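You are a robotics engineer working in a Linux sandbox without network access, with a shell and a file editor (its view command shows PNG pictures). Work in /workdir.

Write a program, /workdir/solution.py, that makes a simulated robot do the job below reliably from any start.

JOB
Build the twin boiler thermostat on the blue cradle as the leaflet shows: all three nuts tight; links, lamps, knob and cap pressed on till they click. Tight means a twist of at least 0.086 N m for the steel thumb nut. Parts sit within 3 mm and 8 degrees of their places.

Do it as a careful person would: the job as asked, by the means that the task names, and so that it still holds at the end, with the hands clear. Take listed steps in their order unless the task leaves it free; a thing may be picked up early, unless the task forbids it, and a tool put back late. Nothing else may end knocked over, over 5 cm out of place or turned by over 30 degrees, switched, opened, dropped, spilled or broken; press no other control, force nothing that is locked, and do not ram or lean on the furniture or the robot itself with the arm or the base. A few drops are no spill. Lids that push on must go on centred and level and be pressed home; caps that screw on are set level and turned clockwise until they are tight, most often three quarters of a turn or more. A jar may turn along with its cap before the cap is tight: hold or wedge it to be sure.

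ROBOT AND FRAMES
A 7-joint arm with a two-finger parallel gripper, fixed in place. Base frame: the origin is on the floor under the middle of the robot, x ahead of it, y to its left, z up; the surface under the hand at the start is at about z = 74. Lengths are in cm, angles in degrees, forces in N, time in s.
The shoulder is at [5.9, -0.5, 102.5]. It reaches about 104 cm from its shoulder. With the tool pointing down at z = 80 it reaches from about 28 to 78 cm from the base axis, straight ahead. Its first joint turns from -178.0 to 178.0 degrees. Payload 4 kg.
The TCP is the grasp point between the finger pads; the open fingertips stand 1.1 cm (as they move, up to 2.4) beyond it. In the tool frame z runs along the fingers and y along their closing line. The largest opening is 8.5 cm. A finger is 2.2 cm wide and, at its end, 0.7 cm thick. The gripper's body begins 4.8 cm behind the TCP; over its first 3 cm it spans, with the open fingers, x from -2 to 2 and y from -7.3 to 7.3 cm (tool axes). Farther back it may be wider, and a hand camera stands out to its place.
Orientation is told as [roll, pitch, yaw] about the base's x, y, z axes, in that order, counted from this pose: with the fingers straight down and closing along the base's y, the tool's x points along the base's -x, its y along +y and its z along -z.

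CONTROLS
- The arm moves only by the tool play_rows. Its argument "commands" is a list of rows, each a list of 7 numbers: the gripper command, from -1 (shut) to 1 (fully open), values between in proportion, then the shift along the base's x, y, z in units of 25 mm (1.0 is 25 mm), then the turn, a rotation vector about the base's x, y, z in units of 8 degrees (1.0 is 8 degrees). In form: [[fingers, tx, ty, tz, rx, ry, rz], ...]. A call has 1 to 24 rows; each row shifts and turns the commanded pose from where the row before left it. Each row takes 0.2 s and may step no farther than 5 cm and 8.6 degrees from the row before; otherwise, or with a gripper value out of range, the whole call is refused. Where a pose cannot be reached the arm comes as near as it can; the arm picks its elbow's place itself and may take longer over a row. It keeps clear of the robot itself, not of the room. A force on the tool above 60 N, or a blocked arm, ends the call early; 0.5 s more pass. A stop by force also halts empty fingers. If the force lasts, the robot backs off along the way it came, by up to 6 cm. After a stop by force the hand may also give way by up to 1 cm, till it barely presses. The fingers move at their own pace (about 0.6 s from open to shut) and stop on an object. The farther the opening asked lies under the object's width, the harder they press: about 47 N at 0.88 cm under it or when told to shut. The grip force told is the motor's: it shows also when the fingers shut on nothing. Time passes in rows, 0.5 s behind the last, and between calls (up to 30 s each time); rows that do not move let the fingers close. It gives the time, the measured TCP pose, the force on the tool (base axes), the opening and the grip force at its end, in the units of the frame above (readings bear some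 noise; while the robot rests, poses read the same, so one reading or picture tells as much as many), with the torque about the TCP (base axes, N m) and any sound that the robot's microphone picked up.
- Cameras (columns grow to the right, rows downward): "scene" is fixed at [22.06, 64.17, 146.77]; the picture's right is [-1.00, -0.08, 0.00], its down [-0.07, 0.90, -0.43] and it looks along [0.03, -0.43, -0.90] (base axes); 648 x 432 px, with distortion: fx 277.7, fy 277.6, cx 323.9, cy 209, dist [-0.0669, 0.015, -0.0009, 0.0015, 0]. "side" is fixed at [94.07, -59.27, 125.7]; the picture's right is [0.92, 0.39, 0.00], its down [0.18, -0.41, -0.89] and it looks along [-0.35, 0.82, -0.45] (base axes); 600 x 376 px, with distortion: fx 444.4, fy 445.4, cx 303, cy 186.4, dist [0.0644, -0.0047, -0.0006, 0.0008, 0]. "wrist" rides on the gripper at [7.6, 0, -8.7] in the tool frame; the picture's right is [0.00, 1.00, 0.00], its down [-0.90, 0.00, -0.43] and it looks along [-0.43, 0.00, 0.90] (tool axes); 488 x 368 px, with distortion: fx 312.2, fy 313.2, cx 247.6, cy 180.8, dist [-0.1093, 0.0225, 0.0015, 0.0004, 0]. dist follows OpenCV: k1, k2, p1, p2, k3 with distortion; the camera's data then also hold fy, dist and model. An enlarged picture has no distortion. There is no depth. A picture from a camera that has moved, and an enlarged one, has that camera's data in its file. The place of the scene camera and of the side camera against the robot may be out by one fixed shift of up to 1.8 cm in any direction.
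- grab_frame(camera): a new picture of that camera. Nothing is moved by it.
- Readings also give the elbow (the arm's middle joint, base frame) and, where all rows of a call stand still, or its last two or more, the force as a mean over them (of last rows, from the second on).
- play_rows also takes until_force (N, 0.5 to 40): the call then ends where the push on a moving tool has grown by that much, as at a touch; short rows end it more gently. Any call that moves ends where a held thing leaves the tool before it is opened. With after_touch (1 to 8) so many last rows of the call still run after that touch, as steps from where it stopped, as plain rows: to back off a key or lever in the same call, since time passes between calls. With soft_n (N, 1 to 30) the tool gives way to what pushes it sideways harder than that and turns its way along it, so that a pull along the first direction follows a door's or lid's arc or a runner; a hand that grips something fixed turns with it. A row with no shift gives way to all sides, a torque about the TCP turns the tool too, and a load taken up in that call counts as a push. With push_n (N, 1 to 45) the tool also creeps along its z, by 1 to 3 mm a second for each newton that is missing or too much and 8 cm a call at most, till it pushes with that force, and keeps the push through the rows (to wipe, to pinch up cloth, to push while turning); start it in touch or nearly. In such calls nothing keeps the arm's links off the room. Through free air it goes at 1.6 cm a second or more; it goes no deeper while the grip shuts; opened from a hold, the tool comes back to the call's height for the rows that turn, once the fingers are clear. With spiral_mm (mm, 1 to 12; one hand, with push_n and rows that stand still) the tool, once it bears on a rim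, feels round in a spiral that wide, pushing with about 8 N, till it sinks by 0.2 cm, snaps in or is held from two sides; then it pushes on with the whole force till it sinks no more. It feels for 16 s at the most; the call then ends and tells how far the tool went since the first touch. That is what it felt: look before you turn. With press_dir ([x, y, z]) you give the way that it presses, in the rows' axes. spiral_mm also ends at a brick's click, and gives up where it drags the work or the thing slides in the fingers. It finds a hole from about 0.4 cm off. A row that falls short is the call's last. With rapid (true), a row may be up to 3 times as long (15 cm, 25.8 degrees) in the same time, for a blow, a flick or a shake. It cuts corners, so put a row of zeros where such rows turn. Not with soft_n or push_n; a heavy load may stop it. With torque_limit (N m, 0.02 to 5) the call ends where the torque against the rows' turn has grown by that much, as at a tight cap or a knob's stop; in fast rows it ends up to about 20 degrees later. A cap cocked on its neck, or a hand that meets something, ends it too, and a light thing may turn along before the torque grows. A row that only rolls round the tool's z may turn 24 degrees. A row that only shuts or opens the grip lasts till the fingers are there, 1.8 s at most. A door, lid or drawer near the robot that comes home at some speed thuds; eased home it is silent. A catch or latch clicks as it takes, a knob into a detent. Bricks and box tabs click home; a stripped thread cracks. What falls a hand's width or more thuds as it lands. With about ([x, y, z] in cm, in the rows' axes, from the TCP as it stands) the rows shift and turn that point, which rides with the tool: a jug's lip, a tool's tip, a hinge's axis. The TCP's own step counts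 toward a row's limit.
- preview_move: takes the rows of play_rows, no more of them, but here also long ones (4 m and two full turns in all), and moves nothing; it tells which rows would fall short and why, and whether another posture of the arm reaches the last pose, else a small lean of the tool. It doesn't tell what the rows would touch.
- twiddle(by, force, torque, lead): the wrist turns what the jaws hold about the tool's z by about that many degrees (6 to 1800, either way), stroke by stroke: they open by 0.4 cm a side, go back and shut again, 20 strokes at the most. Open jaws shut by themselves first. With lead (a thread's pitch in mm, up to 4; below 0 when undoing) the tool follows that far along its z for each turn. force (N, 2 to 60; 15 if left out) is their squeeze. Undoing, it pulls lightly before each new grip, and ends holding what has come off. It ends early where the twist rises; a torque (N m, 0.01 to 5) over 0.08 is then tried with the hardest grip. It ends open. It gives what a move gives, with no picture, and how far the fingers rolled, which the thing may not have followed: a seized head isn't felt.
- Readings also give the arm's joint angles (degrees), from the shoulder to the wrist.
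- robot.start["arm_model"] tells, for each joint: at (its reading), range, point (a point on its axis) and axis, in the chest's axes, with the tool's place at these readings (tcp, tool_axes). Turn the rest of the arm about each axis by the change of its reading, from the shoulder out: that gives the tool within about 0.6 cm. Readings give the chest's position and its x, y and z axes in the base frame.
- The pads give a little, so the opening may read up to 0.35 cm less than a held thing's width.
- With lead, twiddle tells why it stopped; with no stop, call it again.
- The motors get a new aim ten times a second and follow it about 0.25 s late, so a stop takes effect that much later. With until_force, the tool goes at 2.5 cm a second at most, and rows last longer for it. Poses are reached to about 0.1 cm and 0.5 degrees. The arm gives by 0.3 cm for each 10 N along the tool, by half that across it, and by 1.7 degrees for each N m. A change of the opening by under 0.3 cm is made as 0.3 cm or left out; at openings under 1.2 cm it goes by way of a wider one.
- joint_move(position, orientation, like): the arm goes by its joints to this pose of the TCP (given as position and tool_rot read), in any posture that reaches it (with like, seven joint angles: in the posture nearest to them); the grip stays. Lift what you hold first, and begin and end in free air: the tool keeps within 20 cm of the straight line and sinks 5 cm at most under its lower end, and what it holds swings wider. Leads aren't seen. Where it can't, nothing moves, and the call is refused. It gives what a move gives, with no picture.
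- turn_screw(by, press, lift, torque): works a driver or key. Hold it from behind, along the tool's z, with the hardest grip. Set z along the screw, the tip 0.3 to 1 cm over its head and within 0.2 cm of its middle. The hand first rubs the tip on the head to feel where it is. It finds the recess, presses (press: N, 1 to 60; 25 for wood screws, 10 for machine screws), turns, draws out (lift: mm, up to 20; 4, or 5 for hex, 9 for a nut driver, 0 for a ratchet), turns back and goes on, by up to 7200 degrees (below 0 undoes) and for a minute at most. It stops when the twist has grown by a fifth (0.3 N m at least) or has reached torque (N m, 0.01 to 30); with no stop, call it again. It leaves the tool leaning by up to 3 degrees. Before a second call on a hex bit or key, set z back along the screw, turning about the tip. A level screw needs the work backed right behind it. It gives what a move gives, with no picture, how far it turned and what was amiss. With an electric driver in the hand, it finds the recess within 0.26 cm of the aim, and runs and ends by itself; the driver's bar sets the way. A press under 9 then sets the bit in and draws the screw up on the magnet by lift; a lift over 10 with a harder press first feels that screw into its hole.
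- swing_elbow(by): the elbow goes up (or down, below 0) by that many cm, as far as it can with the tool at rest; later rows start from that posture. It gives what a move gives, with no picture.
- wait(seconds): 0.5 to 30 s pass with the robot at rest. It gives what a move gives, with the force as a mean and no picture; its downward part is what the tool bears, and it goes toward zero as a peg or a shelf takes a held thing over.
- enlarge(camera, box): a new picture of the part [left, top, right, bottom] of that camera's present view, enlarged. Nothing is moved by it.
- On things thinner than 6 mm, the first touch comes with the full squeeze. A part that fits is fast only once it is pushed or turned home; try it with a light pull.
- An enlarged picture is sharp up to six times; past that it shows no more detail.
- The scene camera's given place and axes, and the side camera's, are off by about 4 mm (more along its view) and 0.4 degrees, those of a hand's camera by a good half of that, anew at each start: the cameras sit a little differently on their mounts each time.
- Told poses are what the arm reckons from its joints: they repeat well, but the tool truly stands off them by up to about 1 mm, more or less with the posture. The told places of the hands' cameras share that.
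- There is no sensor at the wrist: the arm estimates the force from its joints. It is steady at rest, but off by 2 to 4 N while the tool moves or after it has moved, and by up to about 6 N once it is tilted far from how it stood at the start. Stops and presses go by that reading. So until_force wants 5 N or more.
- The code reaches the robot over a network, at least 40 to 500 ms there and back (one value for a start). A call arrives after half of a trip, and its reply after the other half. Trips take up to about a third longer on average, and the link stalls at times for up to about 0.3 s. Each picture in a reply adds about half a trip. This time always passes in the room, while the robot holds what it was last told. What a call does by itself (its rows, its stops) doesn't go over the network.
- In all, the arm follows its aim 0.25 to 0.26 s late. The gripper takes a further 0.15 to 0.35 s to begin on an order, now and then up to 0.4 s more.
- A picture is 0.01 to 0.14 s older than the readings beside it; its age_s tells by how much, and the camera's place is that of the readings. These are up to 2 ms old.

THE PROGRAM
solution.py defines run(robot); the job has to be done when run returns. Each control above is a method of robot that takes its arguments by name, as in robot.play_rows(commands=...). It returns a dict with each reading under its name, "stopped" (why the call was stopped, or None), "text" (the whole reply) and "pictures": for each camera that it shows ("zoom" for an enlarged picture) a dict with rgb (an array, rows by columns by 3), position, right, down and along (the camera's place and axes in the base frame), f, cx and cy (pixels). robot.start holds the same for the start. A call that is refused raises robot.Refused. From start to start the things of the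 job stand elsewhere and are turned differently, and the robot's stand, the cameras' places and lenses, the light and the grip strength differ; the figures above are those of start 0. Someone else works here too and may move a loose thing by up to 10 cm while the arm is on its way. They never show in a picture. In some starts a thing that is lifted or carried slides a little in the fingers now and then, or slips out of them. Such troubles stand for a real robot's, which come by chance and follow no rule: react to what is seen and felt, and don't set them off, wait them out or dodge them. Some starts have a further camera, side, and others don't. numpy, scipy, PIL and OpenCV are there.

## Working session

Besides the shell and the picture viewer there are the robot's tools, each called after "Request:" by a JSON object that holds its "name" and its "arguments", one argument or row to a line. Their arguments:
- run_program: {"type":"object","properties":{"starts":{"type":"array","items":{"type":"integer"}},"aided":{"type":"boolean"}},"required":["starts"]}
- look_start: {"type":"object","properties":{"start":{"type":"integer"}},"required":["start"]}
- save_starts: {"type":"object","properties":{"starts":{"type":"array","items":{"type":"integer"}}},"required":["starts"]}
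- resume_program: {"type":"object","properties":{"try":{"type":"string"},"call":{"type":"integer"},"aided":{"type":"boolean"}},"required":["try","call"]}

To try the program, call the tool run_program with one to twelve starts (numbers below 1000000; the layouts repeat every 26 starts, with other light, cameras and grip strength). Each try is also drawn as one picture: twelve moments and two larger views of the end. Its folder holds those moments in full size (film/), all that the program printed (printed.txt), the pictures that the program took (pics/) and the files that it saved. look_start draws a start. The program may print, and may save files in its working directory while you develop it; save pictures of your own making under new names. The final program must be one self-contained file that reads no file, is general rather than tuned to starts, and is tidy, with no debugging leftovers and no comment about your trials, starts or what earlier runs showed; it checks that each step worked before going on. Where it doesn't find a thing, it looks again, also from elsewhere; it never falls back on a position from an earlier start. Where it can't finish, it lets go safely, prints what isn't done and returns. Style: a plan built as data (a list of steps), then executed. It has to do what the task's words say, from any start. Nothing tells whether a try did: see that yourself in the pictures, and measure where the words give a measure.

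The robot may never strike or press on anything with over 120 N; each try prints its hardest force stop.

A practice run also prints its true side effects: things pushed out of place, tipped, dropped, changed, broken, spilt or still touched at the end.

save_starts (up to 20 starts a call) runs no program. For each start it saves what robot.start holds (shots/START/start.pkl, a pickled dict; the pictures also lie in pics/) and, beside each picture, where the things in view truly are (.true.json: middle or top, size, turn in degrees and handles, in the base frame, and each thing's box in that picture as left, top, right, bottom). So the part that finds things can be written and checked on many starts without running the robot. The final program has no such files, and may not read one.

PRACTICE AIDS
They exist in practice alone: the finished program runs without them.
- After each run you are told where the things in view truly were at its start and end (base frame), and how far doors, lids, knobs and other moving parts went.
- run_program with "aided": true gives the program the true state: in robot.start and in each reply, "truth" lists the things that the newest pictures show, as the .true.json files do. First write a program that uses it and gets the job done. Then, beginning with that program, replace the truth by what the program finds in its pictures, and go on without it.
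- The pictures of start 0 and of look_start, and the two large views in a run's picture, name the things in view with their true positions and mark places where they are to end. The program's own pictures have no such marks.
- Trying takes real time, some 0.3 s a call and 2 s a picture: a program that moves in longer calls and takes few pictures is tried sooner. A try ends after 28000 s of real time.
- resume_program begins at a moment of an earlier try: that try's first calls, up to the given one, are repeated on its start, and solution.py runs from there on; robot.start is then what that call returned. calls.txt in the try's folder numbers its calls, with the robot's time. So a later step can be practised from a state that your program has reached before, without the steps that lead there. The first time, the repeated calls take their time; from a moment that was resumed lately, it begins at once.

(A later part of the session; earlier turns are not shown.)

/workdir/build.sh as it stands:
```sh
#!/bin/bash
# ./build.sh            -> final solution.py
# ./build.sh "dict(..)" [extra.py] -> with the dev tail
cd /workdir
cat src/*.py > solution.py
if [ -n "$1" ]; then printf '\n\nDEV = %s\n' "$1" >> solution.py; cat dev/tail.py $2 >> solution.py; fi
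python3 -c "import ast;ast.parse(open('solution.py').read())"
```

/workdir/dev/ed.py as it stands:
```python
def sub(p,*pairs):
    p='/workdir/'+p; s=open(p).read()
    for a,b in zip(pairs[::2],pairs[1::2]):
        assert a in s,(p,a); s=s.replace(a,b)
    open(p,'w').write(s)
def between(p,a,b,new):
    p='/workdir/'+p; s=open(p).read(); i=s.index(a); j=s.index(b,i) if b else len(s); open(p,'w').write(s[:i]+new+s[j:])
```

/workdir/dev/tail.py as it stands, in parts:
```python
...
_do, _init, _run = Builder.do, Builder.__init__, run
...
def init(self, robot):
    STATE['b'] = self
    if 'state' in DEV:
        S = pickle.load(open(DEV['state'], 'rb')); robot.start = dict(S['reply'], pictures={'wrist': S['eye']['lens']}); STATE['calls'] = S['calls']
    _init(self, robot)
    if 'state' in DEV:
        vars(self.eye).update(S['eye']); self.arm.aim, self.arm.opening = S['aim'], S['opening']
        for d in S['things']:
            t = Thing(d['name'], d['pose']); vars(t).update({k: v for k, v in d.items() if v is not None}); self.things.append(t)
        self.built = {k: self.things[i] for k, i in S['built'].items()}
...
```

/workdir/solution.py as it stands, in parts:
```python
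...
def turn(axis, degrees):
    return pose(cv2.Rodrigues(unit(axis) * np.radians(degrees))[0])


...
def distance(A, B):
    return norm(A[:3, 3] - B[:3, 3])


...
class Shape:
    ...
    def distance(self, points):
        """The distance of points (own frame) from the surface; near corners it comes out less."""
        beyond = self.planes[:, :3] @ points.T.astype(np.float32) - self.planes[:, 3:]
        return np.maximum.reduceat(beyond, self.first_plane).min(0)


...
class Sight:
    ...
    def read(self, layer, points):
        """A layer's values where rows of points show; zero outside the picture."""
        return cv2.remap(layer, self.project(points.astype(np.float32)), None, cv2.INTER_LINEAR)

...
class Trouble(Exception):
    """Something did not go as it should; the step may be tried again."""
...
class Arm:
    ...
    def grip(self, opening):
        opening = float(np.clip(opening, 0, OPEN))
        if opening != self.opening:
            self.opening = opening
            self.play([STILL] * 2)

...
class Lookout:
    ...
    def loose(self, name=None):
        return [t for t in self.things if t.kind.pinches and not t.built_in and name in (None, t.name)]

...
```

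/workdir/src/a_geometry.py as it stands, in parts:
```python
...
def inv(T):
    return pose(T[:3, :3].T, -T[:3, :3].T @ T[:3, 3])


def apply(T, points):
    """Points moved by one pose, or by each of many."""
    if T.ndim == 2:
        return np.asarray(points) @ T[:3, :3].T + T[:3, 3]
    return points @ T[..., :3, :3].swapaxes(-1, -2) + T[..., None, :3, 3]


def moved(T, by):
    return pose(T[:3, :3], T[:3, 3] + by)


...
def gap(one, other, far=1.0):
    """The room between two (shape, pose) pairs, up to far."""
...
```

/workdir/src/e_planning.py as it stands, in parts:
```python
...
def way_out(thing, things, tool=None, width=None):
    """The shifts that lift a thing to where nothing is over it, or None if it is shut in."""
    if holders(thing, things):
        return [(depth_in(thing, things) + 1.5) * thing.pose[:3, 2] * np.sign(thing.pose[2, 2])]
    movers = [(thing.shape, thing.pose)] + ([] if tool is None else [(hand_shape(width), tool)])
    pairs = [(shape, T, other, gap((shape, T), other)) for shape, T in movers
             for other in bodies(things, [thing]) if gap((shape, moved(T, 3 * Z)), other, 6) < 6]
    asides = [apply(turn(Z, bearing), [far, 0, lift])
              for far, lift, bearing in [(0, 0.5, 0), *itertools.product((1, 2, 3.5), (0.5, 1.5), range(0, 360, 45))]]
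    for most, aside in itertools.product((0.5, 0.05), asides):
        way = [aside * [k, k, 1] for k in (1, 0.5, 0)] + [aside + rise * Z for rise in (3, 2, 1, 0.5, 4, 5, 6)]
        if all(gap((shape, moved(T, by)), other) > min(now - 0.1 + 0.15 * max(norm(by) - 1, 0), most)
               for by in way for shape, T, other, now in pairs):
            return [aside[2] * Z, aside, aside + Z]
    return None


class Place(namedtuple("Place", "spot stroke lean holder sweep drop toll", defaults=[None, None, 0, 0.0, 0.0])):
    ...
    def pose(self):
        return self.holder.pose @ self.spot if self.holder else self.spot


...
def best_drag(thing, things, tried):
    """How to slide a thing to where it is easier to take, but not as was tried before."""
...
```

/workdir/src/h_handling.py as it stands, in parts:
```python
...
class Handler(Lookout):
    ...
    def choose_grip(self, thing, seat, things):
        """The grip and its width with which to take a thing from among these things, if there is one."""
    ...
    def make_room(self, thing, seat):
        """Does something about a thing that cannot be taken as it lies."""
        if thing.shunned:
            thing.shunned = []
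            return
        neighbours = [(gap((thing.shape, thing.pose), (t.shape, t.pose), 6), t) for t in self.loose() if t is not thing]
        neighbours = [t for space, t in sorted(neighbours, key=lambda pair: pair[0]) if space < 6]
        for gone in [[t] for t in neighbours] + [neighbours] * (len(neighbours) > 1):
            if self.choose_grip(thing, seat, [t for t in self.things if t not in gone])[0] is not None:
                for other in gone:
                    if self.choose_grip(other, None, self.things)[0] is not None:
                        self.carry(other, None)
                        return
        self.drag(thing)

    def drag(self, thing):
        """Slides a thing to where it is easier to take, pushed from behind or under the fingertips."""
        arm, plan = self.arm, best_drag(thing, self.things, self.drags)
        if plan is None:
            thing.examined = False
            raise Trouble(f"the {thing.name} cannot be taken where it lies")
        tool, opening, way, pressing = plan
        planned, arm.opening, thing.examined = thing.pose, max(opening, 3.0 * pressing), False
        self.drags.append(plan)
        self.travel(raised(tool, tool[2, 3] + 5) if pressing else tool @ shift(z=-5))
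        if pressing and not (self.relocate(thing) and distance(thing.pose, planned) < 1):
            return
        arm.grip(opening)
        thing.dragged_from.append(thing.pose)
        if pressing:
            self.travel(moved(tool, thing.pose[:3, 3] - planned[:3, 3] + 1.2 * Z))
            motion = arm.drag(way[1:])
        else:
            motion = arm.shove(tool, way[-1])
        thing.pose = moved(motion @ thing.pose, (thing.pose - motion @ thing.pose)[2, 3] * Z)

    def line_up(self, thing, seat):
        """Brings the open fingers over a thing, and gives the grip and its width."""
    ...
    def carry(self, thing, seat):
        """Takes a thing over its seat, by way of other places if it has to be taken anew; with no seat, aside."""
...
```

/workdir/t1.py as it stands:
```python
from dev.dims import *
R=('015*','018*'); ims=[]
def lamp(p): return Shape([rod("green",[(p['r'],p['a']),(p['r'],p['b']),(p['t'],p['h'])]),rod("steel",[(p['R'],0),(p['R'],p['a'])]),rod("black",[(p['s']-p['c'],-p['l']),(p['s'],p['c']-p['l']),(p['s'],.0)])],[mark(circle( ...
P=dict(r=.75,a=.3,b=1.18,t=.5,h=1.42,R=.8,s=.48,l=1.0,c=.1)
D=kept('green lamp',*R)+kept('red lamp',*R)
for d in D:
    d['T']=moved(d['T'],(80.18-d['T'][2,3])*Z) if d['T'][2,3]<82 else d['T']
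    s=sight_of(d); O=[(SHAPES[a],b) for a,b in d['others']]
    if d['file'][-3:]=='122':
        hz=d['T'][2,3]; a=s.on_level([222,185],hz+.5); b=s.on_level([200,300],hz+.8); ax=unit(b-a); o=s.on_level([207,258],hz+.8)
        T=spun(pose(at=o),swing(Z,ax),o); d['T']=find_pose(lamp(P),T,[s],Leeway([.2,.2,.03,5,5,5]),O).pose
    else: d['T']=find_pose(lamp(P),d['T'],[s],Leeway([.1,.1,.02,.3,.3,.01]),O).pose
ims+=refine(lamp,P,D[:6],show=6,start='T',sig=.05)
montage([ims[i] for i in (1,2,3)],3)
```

```bash
cd /workdir && cat > /tmp/t.py <<'E'
from dev.c54b import *
for o in b.things[1:]:
    if o is P: continue
    g=[gap((P.shape, moved(P.pose, r*Z)), (o.shape,o.pose), 6) for r in (0,.5,1,1.5,2,2.5,3,3.5,4,4.5,5,5.5,6,6.5,7.5)]
    if min(g)<3: print(o.name, np.round(g,2))
for n in ('cradle','rack','leaflet'):
    o=get(n); print(n, apply(inv(o.pose)@P.pose, np.array([[x,y,0] for x in (-10.3,10.3) for y in (-2.9,2.9)])).round(2).tolist())
E
cp /tmp/t.py dev/t1.py; python3 -m dev.t1; grep -n -A14 '"cradle":\|"leaflet":\|"rack":' src/b1_parts.py | head -80
```

```text
cradle [ 0.11  0.6   0.68  0.68  0.68  0.63  0.26 -0.17 -0.37 -0.36 -0.4  -0.3   0.19  0.68  1.63]
rack [0.39 0.39 0.39 0.39 0.39 0.39 0.39 0.39 0.34 0.3  0.27 0.32 0.41 0.42 1.2 ]
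leaflet [0.06 0.26 0.52 0.77 1.02 1.28 1.53 1.78 2.04 2.29 2.54 2.8  3.05 3.3  3.81]
control [-0.07  0.38  0.82  1.26  1.13  1.15  1.1   1.43  1.79  2.14  2.56  3.    3.44  3.84  4.79]
limiter [0.13 0.12 0.06 0.   0.1  0.14 0.16 0.23 0.33 0.43 0.63 1.08 1.51 1.9  2.78]
cradle [[-12.1, 2.22, 1.18], [-15.03, 7.1, 0.05], [5.57, 12.81, 1.14], [2.65, 17.69, 0.02]]
rack [[17.69, -3.75, 1.18], [14.77, 1.14, 0.05], [35.36, 6.83, 1.14], [32.44, 11.71, 0.02]]
leaflet [[-17.05, -14.84, 0.91], [-19.77, -9.84, -0.18], [1.06, -5.02, 0.95], [-1.66, -0.01, -0.14]]
145:    "cradle": cradle_shape(), "rack": rack_shape(), "tray": tray_shape(), "leaflet": leaflet_shape(),
146-    "plate": plate_shape(), "sleeve": sleeve_shape(), "gland": gland_shape(), "terminal": terminal_shape(),
147-    "link": link_shape(),
148-    "control": thermostat_shape("pink", [rod("brass", [(0.5, 2), (0.5, 3.42), (0.44, 3.48)]),
149-                                         rod("brass", [(0.3, 2), (0.3, 5.93), (0.2, 6.05)], sides=16)]),
150-    "limiter": thermostat_shape("cream", [rod("steel", [(0.5, 2), (0.5, 5.4), (0.44, 5.46)]),
151-                                          rod("red", [(0.224, 5), (0.224, 5.93)], sides=14)]),
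152-    "bar": Shape([block("brown", 4.4, 1.0, (0, 0.79))],
153-                 [mark(circle(r, z, (x, 0)), s * Z) for x, r in ((-2.9, 0.574), (0, 0.293), (2.9, 0.574))
154-                  for z, s in ((0, -1), (0.79, 1))]),
155-    "nut": Shape([rod("steel", [(0.71, 0), (0.765, 0.06), (0.765, 0.98)])],
156-                 [mark(circle(0.28, 0.98, sides=14)), mark(circle(0.28, 0, sides=14), -Z)]),
157-    "hood": hood_shape(), "green lamp": lamp_shape("green"), "red lamp": lamp_shape("red"),
158-    "knob": Shape([rod("navy", [(1.8, 0), (1.8, 0.247)], sides=28),
159-                   rod("navy", [(1.19, 0.1), (1.19, 1.77), (1.0, 1.93)]),
```

```bash
cd /workdir && cp solution.py dev/solution_040.py && cat > /tmp/e.py <<'E'
exec(open('/workdir/dev/ed.py').read())
sub('src/e_planning.py',
'''    asides = [apply(turn(Z, bearing), [far, 0, lift])
              for far, lift, bearing in [(0, 0.5, 0), *itertools.product((1, 2, 3.5), (0.5, 1.5), range(0, 360, 45))]]
    for most, aside in itertools.product((0.5, 0.05), asides):
        way = [aside * [k, k, 1] for k in (1, 0.5, 0)] + [aside + rise * Z for rise in (3, 2, 1, 0.5, 4, 5, 6)]
''',
'''    sidesteps = itertools.product((1, 2, 3.5), (0.5, 1.5, 2.5, 4), range(0, 360, 30))
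    asides = [apply(turn(Z, bearing), [far, 0, lift]) for far, lift, bearing in [(0, 0.5, 0), *sidesteps]]
    for most, aside in itertools.product((0.5, 0.05), asides):
        way = [aside * [k, k, 1] for k in (1, 0.5)] + [lift * Z for lift in np.arange(aside[2], 0, -1)]
        way += [aside + rise * Z for rise in (3, 2, 1, 0.5, 4, 5, 6)]
''')
sub('src/h_handling.py',
'''        neighbours = [(gap((thing.shape, thing.pose), (t.shape, t.pose), 6), t) for t in self.loose() if t is not thing]
        neighbours = [t for space, t in sorted(neighbours, key=lambda pair: pair[0]) if space < 6]
        for gone in [[t] for t in neighbours] + [neighbours] * (len(neighbours) > 1):
            if self.choose_grip(thing, seat, [t for t in self.things if t not in gone])[0] is not None:
                for other in gone:
                    if self.choose_grip(other, None, self.things)[0] is not None:
                        self.carry(other, None)
                        return
        self.drag(thing)

    def drag(self, thing):
        """Slides a thing to where it is easier to take, pushed from behind or under the fingertips."""
        arm, plan = self.arm, best_drag(thing, self.things, self.drags)
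        if plan is None:
            thing.examined = False
            raise Trouble(f"the {thing.name} cannot be taken where it lies")
        tool, opening, way, pressing = plan
''',
'''        spaces = {t: gap((thing.shape, thing.pose), (t.shape, t.pose), 6) for t in self.loose() if t is not thing}
        neighbours = [t for t in sorted(spaces, key=spaces.get) if spaces[t] < 6]
        for gone in [[t] for t in neighbours] + [neighbours] * (len(neighbours) > 1):
            if self.choose_grip(thing, seat, [t for t in self.things if t not in gone])[0] is not None:
                if self.put_aside(gone):
                    return
        close = [t for t in neighbours if spaces[t] < 2]
        if not (self.drag(thing) or self.put_aside(close) or any(self.drag(t) for t in close)):
            thing.examined = False
            raise Trouble(f"the {thing.name} cannot be taken where it lies")

    def put_aside(self, things):
        """Puts aside the first of these things that can be taken, and tells if there was one."""
        thing = next((t for t in things if self.choose_grip(t, None, self.things)[0] is not None), None)
        if thing:
            self.carry(thing, None)
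        return thing is not None

    def drag(self, thing):
        """Slides a thing to where it is easier to take, from behind or under the fingertips; tells if it saw a way."""
        arm, plan = self.arm, best_drag(thing, self.things, self.drags)
        if plan is None:
            return False
        tool, opening, way, pressing = plan
''',
'''distance(thing.pose, planned) < 1):
            return
        arm.grip(opening)''',
'''distance(thing.pose, planned) < 1):
            return True
        arm.grip(opening)''',
'''        thing.pose = moved(motion @ thing.pose, (thing.pose - motion @ thing.pose)[2, 3] * Z)
''',
'''        thing.pose = moved(motion @ thing.pose, (thing.pose - motion @ thing.pose)[2, 3] * Z)
        return True
''')
E
python3 /tmp/e.py && time python3 -m dev.c54b && cat > dev/t1.py <<'E'
from dev.c54b import *
things=[t for t in b.things if t is not L]
t0=time.time(); g,w=b.choose_grip(P,seat,things); print(time.time()-t0, (inv(g))[:3,3], g[:3,3], g[:3,2])
print(way_out(P,things,P.pose@g,w))
E
python3 -m dev.t1
```

```text
plate [('cradle', 0.11), ('rack', 0.39), ('leaflet', 0.06), ('control', -0.07), ('limiter', 0.13)]
control [('cradle', 0.14), ('plate', -0.07), ('limiter', 4.29)]
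limiter [('rack', 3.11), ('leaflet', 1.51), ('plate', 0.13), ('control', 4.29)]
plate [] None 30.5 None
plate ['control'] None 4.3 None
plate ['limiter'] [array([0. , 0. , 2.5]), array([0.87, 0.5 , 2.5 ]), array([0.87, 0.5 , 3.5 ])] 1.1 5.78
plate ['control', 'limiter'] [array([0. , 0. , 2.5]), array([0.87, 0.5 , 2.5 ]), array([0.87, 0.5 , 3.5 ])] 1.1 5.78
limiter [] [array([0. , 0. , 0.5]), array([0. , 0. , 0.5]), array([0. , 0. , 1.5])] 0.8 3.4
limiter ['plate'] [array([0. , 0. , 0.5]), array([0. , 0. , 0.5]), array([0. , 0. , 1.5])] 0.7 3.4
control [] None 0.9 None
control ['plate'] [array([0. , 0. , 0.5]), array([0. , 0. , 0.5]), array([0. , 0. , 1.5])] 0.9 3.4
plate None
control (False, array([2., 0., 0.]))
limiter (True, array([-0.35,  1.97,  0.  ]))
0.3419218063354492 [0.   0.   2.46] [0.   0.   2.46] [ 0.  0. -1.]
[array([0. , 0. , 2.5]), array([0.87, 0.5 , 2.5 ]), array([0.87, 0.5 , 3.5 ])]
real	1m20.255s
user	2m17.384s
sys	0m4.697s
```

```bash
cd /workdir && ./build.sh "dict(keep=1,stop=2)"
```

```text
(no output)
```

Request:
{"name": "resume_program", "arguments": {
  "try": "041_start54",
  "call": 96
}}

```text
start 54: the program ran to its end; ended at 240 s after 0 calls; force stops 0; side effects: none; picture: runs/042_start54/film.png
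truly, at the start (base frame, cm): back plate middle [18.1, 42.8, 77.7], turned -3.0 degrees; brass immersion sleeve middle [7.2, 71.6, 77.0], turned 71.0 degrees; brass immersion sleeve middle [33.6, 20.7, 77.0], turned -66.0 degrees; control thermostat middle [46.4, 40.2, 75.7], turned 80.0 degrees; safety limiter middle [44.5, 48.3, 76.1], turned -164.0 degrees; clamp bar middle [4.2, 53.8, 74.4], turned 149.0 degrees; terminal block middle [51.7, 20.4, 75.7], turned -45.0 degrees; cable gland middle [59.2, 12.9, 75.4], turned -45.0 degrees; terminal block middle [55.2, 16.9, 75.7], turned -45.0 degrees; cable gland middle [63.1, 9.0, 75.4], turned -45.0 degrees; housing hood middle [65.5, 21.0, 76.8], turned -45.0 degrees; link plug middle [47.1, 15.8, 75.1], turned -45.0 degrees; link plug middle [50.6, 12.3, 75.1], turned -45.0 degrees; steel thumb nut middle [44.8, 11.4, 74.9], turned -45.0 degrees; steel thumb nut middle [48.7, 7.6, 74.9], turned -45.0 degrees; steel thumb nut middle [52.6, 3.7, 74.9], turned -45.0 degrees
truly, at the end (base frame, cm): back plate middle [45.6, 45.8, 78.2], turned -14.0 degrees; brass immersion sleeve middle [7.2, 71.6, 77.0], turned 71.0 degrees; brass immersion sleeve middle [33.6, 20.7, 77.0], turned -66.0 degrees; control thermostat middle [48.0, 38.5, 75.7], turned -76.0 degrees; safety limiter middle [44.9, 50.8, 76.1], turned -127.0 degrees; clamp bar middle [4.2, 53.8, 74.4], turned 149.0 degrees; terminal block middle [51.7, 20.4, 75.7], turned -45.0 degrees; cable gland middle [59.2, 12.9, 75.4], turned -45.0 degrees; terminal block middle [55.2, 16.9, 75.7], turned -45.0 degrees; cable gland middle [63.1, 9.0, 75.4], turned -45.0 degrees; housing hood middle [65.5, 21.0, 76.8], turned -45.0 degrees; link plug middle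 [47.1, 15.8, 75.1], turned -45.0 degrees; link plug middle [50.6, 12.3, 75.1], turned -45.0 degrees; steel thumb nut middle [44.8, 11.4, 74.9], turned -45.0 degrees; steel thumb nut middle [48.7, 7.6, 74.9], turned -45.0 degrees; steel thumb nut middle [52.6, 3.7, 74.9], turned -45.0 degrees
ile "solution.py", line 2252, in __init__
    super().__init__(robot)
    ~~~~~~~~~~~~~~~~^^^^^^^
  File "solution.py", line 1781, in __init__
    self.eye = Eye(self.arm)
               ~~~^^^^^^^^^^
  File "solution.py", line 1249, in __init__
    self.arm, self.lens = arm, arm.robot.start["pictures"]["wrist"]
                               ~~~~~~~~~~~~~~~~~~~~~~~~~~~^^^^^^^^^
KeyError: 'wrist'

real 114 s, calls 0
```

```bash
cd /workdir && cat > /tmp/e.py <<'E'
exec(open('/workdir/dev/ed.py').read())
sub('dev/tail.py', "    _init(self, robot)\n", "    if 'wrist' not in robot.start.get('pictures', {}): robot.start = dict(robot.start, pictures=robot.r.grab_frame(camera='wrist')['pictures'])\n    _init(self, robot)\n")
E
python3 /tmp/e.py; ./build.sh "dict(keep=1,stop=2)"
```

```text
(no output)
```

Request:
{"name": "resume_program", "arguments": {
  "try": "041_start54",
  "call": 96
}}

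```text
start 54: the program ran to its end; ended at 437 s after 105 calls; force stops 0; side effects: none; picture: runs/043_start54/film.png
truly, at the start (base frame, cm): back plate middle [18.1, 42.8, 77.7], turned -3.0 degrees; brass immersion sleeve middle [7.2, 71.6, 77.0], turned 71.0 degrees; brass immersion sleeve middle [33.6, 20.7, 77.0], turned -66.0 degrees; control thermostat middle [46.4, 40.2, 75.7], turned 80.0 degrees; safety limiter middle [44.5, 48.3, 76.1], turned -164.0 degrees; clamp bar middle [4.2, 53.8, 74.4], turned 149.0 degrees; terminal block middle [51.7, 20.4, 75.7], turned -45.0 degrees; cable gland middle [59.2, 12.9, 75.4], turned -45.0 degrees; terminal block middle [55.2, 16.9, 75.7], turned -45.0 degrees; cable gland middle [63.1, 9.0, 75.4], turned -45.0 degrees; housing hood middle [65.5, 21.0, 76.8], turned -45.0 degrees; link plug middle [47.1, 15.8, 75.1], turned -45.0 degrees; link plug middle [50.6, 12.3, 75.1], turned -45.0 degrees; steel thumb nut middle [44.8, 11.4, 74.9], turned -45.0 degrees; steel thumb nut middle [48.7, 7.6, 74.9], turned -45.0 degrees; steel thumb nut middle [52.6, 3.7, 74.9], turned -45.0 degrees
truly, at the end (base frame, cm): back plate middle [41.7, 34.7, 83.9], turned 135.0 degrees; brass immersion sleeve middle [7.2, 71.6, 77.0], turned 71.0 degrees; brass immersion sleeve middle [39.7, 36.8, 79.0], turned 15.0 degrees; control thermostat middle [49.2, 37.5, 75.7], turned 113.0 degrees; safety limiter middle [18.0, 48.0, 76.1], turned -90.0 degrees; clamp bar middle [4.2, 53.8, 74.4], turned 149.0 degrees; terminal block middle [51.7, 20.4, 75.7], turned -45.0 degrees; cable gland middle [59.2, 12.9, 75.4], turned -45.0 degrees; terminal block middle [55.2, 16.9, 75.7], turned -45.0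 degrees; cable gland middle [63.1, 9.0, 75.4], turned -45.0 degrees; housing hood middle [65.5, 21.0, 76.8], turned -45.0 degrees; link plug middle [47.1, 15.8, 75.1], turned -45.0 degrees; link plug middle [50.6, 12.3, 75.1], turned -45.0 degrees; steel thumb nut middle [44.8, 11.4, 74.9], turned -45.0 degrees; steel thumb nut middle [48.7, 7.6, 74.9], turned -45.0 degrees; steel thumb nut middle [52.6, 3.7, 74.9], turned -45.0 degrees
back plate: the plate slipped out of the fingers
real 201 s, calls 104
```

```bash
cd /workdir && cut -c1-190 runs/043_start54/log.txt | grep -v "^ *find\|play 1[0-9] \|play 2[0-9] " | head -120
```

```text
> do back plate (1s)
 > survey (1s)
  #13 play 9  t253 [18.13, 68.86, 106.61] e [-0.01  0.   -0.02] F [-0.2, 2.0, -0.5] w 8.5 0.1 j3 -33 
  stock: dropped [] missing []
 > carry plate (55s)
  > take plate (55s)
   > make_room plate (55s)
    > carry limiter (57s)
     > take limiter (57s)
      > examine limiter (57s)
       f001 limiter q0.80 s0.73 v0.99 [ 0.03 -0.03  0.11 -0.24 -0.31 -0.06]
       f002 limiter q0.80 s0.73 v0.99 [ 0.03 -0.03  0.11 -0.24 -0.31 -0.06]
       f003 limiter q0.69 s0.59 v1.00 [ 0.01 -0.02  0.05  8.7  -6.87  0.18]
       f004 limiter q0.69 s0.59 v1.00 [ 0.01 -0.02  0.05  8.7  -6.87  0.18]
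       f005 limiter q0.80 s0.73 v0.99 [ 0.    0.01  0.11  0.1  -0.02 -1.14]
       f006 limiter q0.80 s0.73 v0.99 [ 0.    0.01  0.11  0.1  -0.02 -1.14]
      f007 limiter q0.78 s0.80 v0.93 [ 0.    0.04  0.08  0.65  0.77 -0.  ]
      f008 limiter q0.74 s0.74 v0.92 [ 0.01 -0.01  0.01  0.    0.    0.01]
      #35 play 1  t313 [45.37, 50.41, 80.55] e [0.04 0.03 0.05] F [2.1, 2.7, -0.7] w 4.41 0.1 j3 -5 
      #36 play 5 {'until_force': 9} t314 [45.37, 50.43, 78.12] e [ 0.09 -0.02 -0.02] F [1.2, 2.0, 0.3] w 4.41 0.0 j3 -5 
      #37 play 2  t316 [45.44, 50.48, 78.14] e [ 0.02 -0.07 -0.04] F [1.0, 2.9, 1.4] w 3.39 35.5 j3 -5 
      #38 play 4  t318 [45.43, 50.49, 79.61] e [ 0.03 -0.08 -0.01] F [-0.3, 2.4, -2.2] w 3.39 36.1 j3 -4 
     > bring (88s)
      f009 limiter q0.63 s0.75 v0.87 [-0.02 -0.07 -0.03 -0.24 -0.73 -0.06]
      f010 limiter q0.63 s0.75 v0.88 [-0.01 -0.07 -0.05 -0.64 -0.82 -0.08]
      #41 play 1  t324 [18.56, 47.92, 79.4] e [-0.01  0.   -0.09] F [-0.3, 2.0, -1.4] w 3.39 36.1 j3 -13 
      #42 play 2  t325 [18.5, 47.88, 78.41] e [0.05 0.04 0.05] F [0.0, 2.6, -0.4] w 3.39 36.2 j3 -12 
     #43 play 7 {'until_force': 7} t327 [18.51, 47.94, 78.15] e [ 0.02 -0.03 -0.61] F [0.1, 3.1, 0.6] w 3.39 35.8 j3 -12 stopped in row 7: TOUCH
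    = lower 0.04
    #44 play 2  t328 [18.51, 47.95, 78.15] e [ 0.   -0.01  0.  ] F [0.2, 3.5, 0.2] w 5.0 0.1 j3 -12 
    #45 play 4  t330 [18.34, 47.97, 83.21] e [-0.   -0.04 -0.06] F [-0.4, 1.6, -0.8] w 5.0 0.1 j3 -14 
  #47 play 7  t337 [45.42, 45.26, 81.27] e [-0.03 -0.03 -0.01] F [-0.2, 2.5, -0.1] w 6.79 0.1 j3 -52 
  f011 plate q0.70 s0.59 v0.88 [ 0.25 -0.14  0.31 -0.12 -0.04 -0.11]
  f012 plate q0.55 s0.37 v0.87 [ 0.04 -0.01  0.02 -0.    0.    0.4 ]
  #49 play 1  t338 [45.68, 45.09, 78.66] e [-0.01 -0.01  0.12] F [-0.5, 3.2, -0.7] w 6.79 0.0 j3 -51 
  #50 play 5 {'until_force': 9} t340 [45.61, 45.03, 76.26] e [0.06 0.05 0.02] F [2.0, 2.5, -0.8] w 6.79 0.1 j3 -50 
  #51 play 2  t341 [45.67, 45.14, 76.29] e [ 0.   -0.06 -0.01] F [2.2, 2.1, 0.1] w 5.88 39.4 j3 -50 
  #52 play 9  t344 [45.75, 45.16, 84.7] e [-0.08 -0.08 -0.06] F [1.4, 5.5, -6.1] w 5.88 40.9 j3 -53 
 > bring (108s)
  ! bring the plate slipped out of the fingers
 ! carry the plate slipped out of the fingers
! do the plate slipped out of the fingers
STATE 0 call 53
> do back plate (110s)
> look_round (110s)
 #55 play 2  t351 [33.37, 27.65, 100.86] e [ 0.04 -0.01 -0.03] F [-0.2, 3.1, -0.6] w 8.47 0.1 j3 -45 
 stock: dropped ['control'] missing []
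> examine plate (118s)
 #59 play 4  t357 [33.41, 30.33, 96.9] e [ 0.02 -0.02  0.02] F [0.3, 2.4, -0.1] w 8.47 0.1 j3 -46 
 #61 play 8  t361 [38.49, 35.82, 95.04] e [-0.    0.04  0.01] F [-0.4, 3.3, -1.1] w 8.47 0.1 j3 -40 
 f013 plate q0.90 s0.84 v0.95 [-0.02 -0.03  0.18 -0.08  0.14 -0.03]
 f014 plate q0.90 s0.84 v0.95 [-0.02 -0.03  0.18 -0.08  0.14 -0.03]
 f015 plate q0.90 s0.84 v0.95 [ 0.01 -0.04 -0.02  0.05  0.1  -0.03]
 f016 plate q0.90 s0.84 v0.95 [ 0.01 -0.04 -0.02  0.05  0.1  -0.03]
> examine control (126s)
 #63 play 7  t364 [45.86, 34.86, 92.6] e [-0.02 -0.02 -0.06] F [0.1, 2.3, 0.0] w 8.47 0.0 j3 -34 
 #65 play 7  t367 [49.95, 38.24, 89.58] e [-0.02  0.01  0.01] F [-0.7, 2.7, 0.6] w 8.47 0.0 j3 -34 
 f017 control q0.75 s0.66 v0.98 [-0.01  0.03  0.06 -2.01 -1.    0.04]
 f018 control q0.75 s0.66 v0.98 [-0.01  0.03  0.06 -2.01 -1.    0.04]
 f019 control q0.70 s0.56 v0.98 [ 0.01 -0.02 -0.15  0.86 -3.66 -0.03]
 f020 control q0.70 s0.56 v0.98 [ 0.01 -0.02 -0.15  0.86 -3.66 -0.03]
 f021 control q0.74 s0.62 v0.97 [ 0.48  0.22 -0.95  2.   -1.91 -0.36]
 f022 control q0.74 s0.62 v0.97 [ 0.48  0.22 -0.95  2.   -1.91 -0.36]
> carry plate (135s)
 > take plate (135s)
  #67 play 8  t375 [35.24, 32.67, 81.65] e [0.1  0.03 0.01] F [0.3, 2.4, -0.2] w 6.79 0.1 j3 -32 
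  f023 plate q0.84 s0.83 v0.80 [ 0.   -0.02  0.01  0.18  0.02  0.07]
  f024 plate q0.85 s0.83 v0.80 [-0.01 -0.    0.    0.    0.   -0.06]
  #69 play 1  t376 [35.4, 32.67, 79.16] e [-0.06  0.01  0.  ] F [-0.1, 2.9, 0.4] w 6.79 0.1 j3 -30 
  #70 play 5 {'until_force': 9} t378 [35.39, 32.68, 76.65] e [-0.05  0.    0.01] F [0.3, 2.2, -0.5] w 6.79 0.1 j3 -28 
  #71 play 2  t379 [35.39, 32.69, 76.68] e [-0.05 -0.01 -0.02] F [0.2, 2.2, 0.3] w 5.81 38.6 j3 -28 
  #72 play 4  t380 [35.38, 32.71, 78.21] e [-0.04 -0.03 -0.05] F [1.0, 2.3, -3.4] w 5.81 38.7 j3 -29 
 > bring (143s)
  f025 cradle q0.72 s0.54 v0.53 [ 0.12  0.07 -0.    0.01 -0.01 -0.32]
  f026 cradle q0.72 s0.54 v0.53 [ 0.12  0.07 -0.    0.01 -0.01 -0.32]
  #77 play 7  t390 [40.34, 36.11, 84.2] e [-0.02 -0.03  0.08] F [0.3, 2.6, -2.5] w 5.81 38.3 j3 -12 
  f027 plate q0.85 s0.84 v0.62 [-0.02 -0.03 -0.09 -0.08  0.17 -0.08]
  f028 plate q0.85 s0.83 v0.62 [-0.01 -0.03 -0.1  -0.07  0.18 -0.08]
  #79 play 1  t391 [40.46, 36.14, 83.9] e [-0.02 -0.01 -0.01] F [-0.3, 3.4, -2.7] w 5.81 38.1 j3 -12 
  #80 play 2  t392 [40.5, 36.15, 82.99] e [-0.06 -0.02  0.05] F [0.2, 2.8, -2.3] w 5.81 38.9 j3 -11 
> put back plate (157s)
= lower 0.73
#82 play 3 {'push_n': 12, 'spiral_mm': 2.0, 'press_dir': [0, 0, -1]} t400 [40.33, 36.02, 82.08] e [0.1  0.12 0.64] F [1.3, 2.6, -2.7] w 5.81 38.7 j3 -10 the tool went since the first touch: 
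#83 play 5 {'until_force': 7} t402 [40.34, 36.03, 82.08] e [-0.01 -0.01 -0.7 ] F [0.8, 2.3, -3.1] w 5.81 38.2 j3 -10 stopped in row 4: TOUCH
= lower 0.1
f029 plate q0.85 s0.83 v0.62 [-0.08 -0.1   0.   -0.04  0.01  0.14]
= gone_astray 0.0
#85 play 2  t404 [40.37, 36.05, 82.11] e [-0.03 -0.02 -0.03] F [0.6, 2.0, -1.2] w 7.35 0.2 j3 -10 
#86 play 4  t405 [40.34, 36.05, 87.09] e [0.02 0.01 0.02] F [0.4, 3.3, -0.2] w 7.35 0.1 j3 -11 
= put 0.1
f030 plate q0.85 s0.80 v0.81 [-0.11 -0.05  0.01  0.05  0.04  0.16]
STATE 1 call 87
> do left sleeve (172s)
> carry sleeve (174s)
> take sleeve (174s)
f031 sleeve q0.88 s0.84 v0.93 [-0.   -0.02  0.06 -0.18  0.18  6.86]
f032 sleeve q0.88 s0.83 v0.93 [-0.01 -0.01  0.   -0.    0.    0.51]
#90 play 1  t414 [33.54, 20.64, 84.28] e [-0.01 -0.03  0.05] F [0.1, 1.2, 0.7] w 2.76 0.1 j3 -33 
#91 play 5 {'until_force': 9} t416 [33.52, 20.65, 81.83] e [ 0.01 -0.04 -0.  ] F [0.3, 1.8, -1.2] w 2.76 0.0 j3 -30 
#92 play 2  t418 [33.52, 20.65, 81.85] e [ 0.01 -0.04 -0.02] F [-0.1, 2.0, -0.8] w 1.71 40.7 j3 -30 
#93 play 4  t419 [33.52, 20.67, 83.29] e [ 0.01 -0.06  0.04] F [0.4, 3.2, -2.4] w 1.71 40.5 j3 -32 
> bring (183s)
f033 plate q0.80 s0.78 v0.58 [-0.05 -0.13  0.    0.    0.01  0.32]
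f034 sleeve q0.78 s0.73 v0.94 [ 0.    0.03  0.01 -0.79  0.16  0.05]
f035 sleeve q0.78 s0.73 v0.94 [-0.    0.03  0.02 -0.84  0.18  0.03]
#97 play 1  t426 [39.7, 36.7, 90.14] e [0.02 0.03 0.09] F [0.6, 1.8, -0.6] w 1.71 40.9 j3 -54 
#98 play 2  t427 [39.74, 36.74, 89.36] e [-0.02 -0.01  0.02] F [0.3, 2.4, -0.4] w 1.71 40.4 j3 -54 
> put left sleeve (193s)
#99 play 7 {'until_force': 7} t429 [39.75, 36.72, 88.26] e [-0.02  0.02  0.08] F [0.4, 2.6, 0.6] w 1.71 41.0 j3 -53 
#100 play 9 {'until_force': 7} t432 [39.74, 36.69, 84.16] e [-0.01  0.05  0.06] F [0.8, 2.1, -0.1] w 1.71 41.2 j3 -50 
#101 play 7 {'until_force': 7} t434 [39.74, 36.73, 83.81] e [-0.01  0.01 -0.52] F [0.2, 1.6, 0.4] w 1.71 40.2 j3 -50 stopped in row 7: TOUCH
= lower -0.02
#102 play 2  t435 [39.75, 36.73, 83.81] e [-0.01  0.    0.  ] F [0.5, 1.9, 0.1] w 3.36 0.1 j3 -50 
#103 play 4  t437 [39.79, 36.79, 88.83] e [ 0.02  0.01 -0.02] F [-0.6, 1.2, -1.7] w 3.36 0.1 j3 -53 
= put -0.02
f036 sleeve q0.88 s0.86 v0.46 [-0.01 -0.01 -0.   -0.16  0.97 -0.25]
STATE 2 call 104
```

```bash
cd /workdir && ./build.sh "dict(keep=1,stop=1,drop=[0],times=3,seed=5)"
```

```text
(no output)
```

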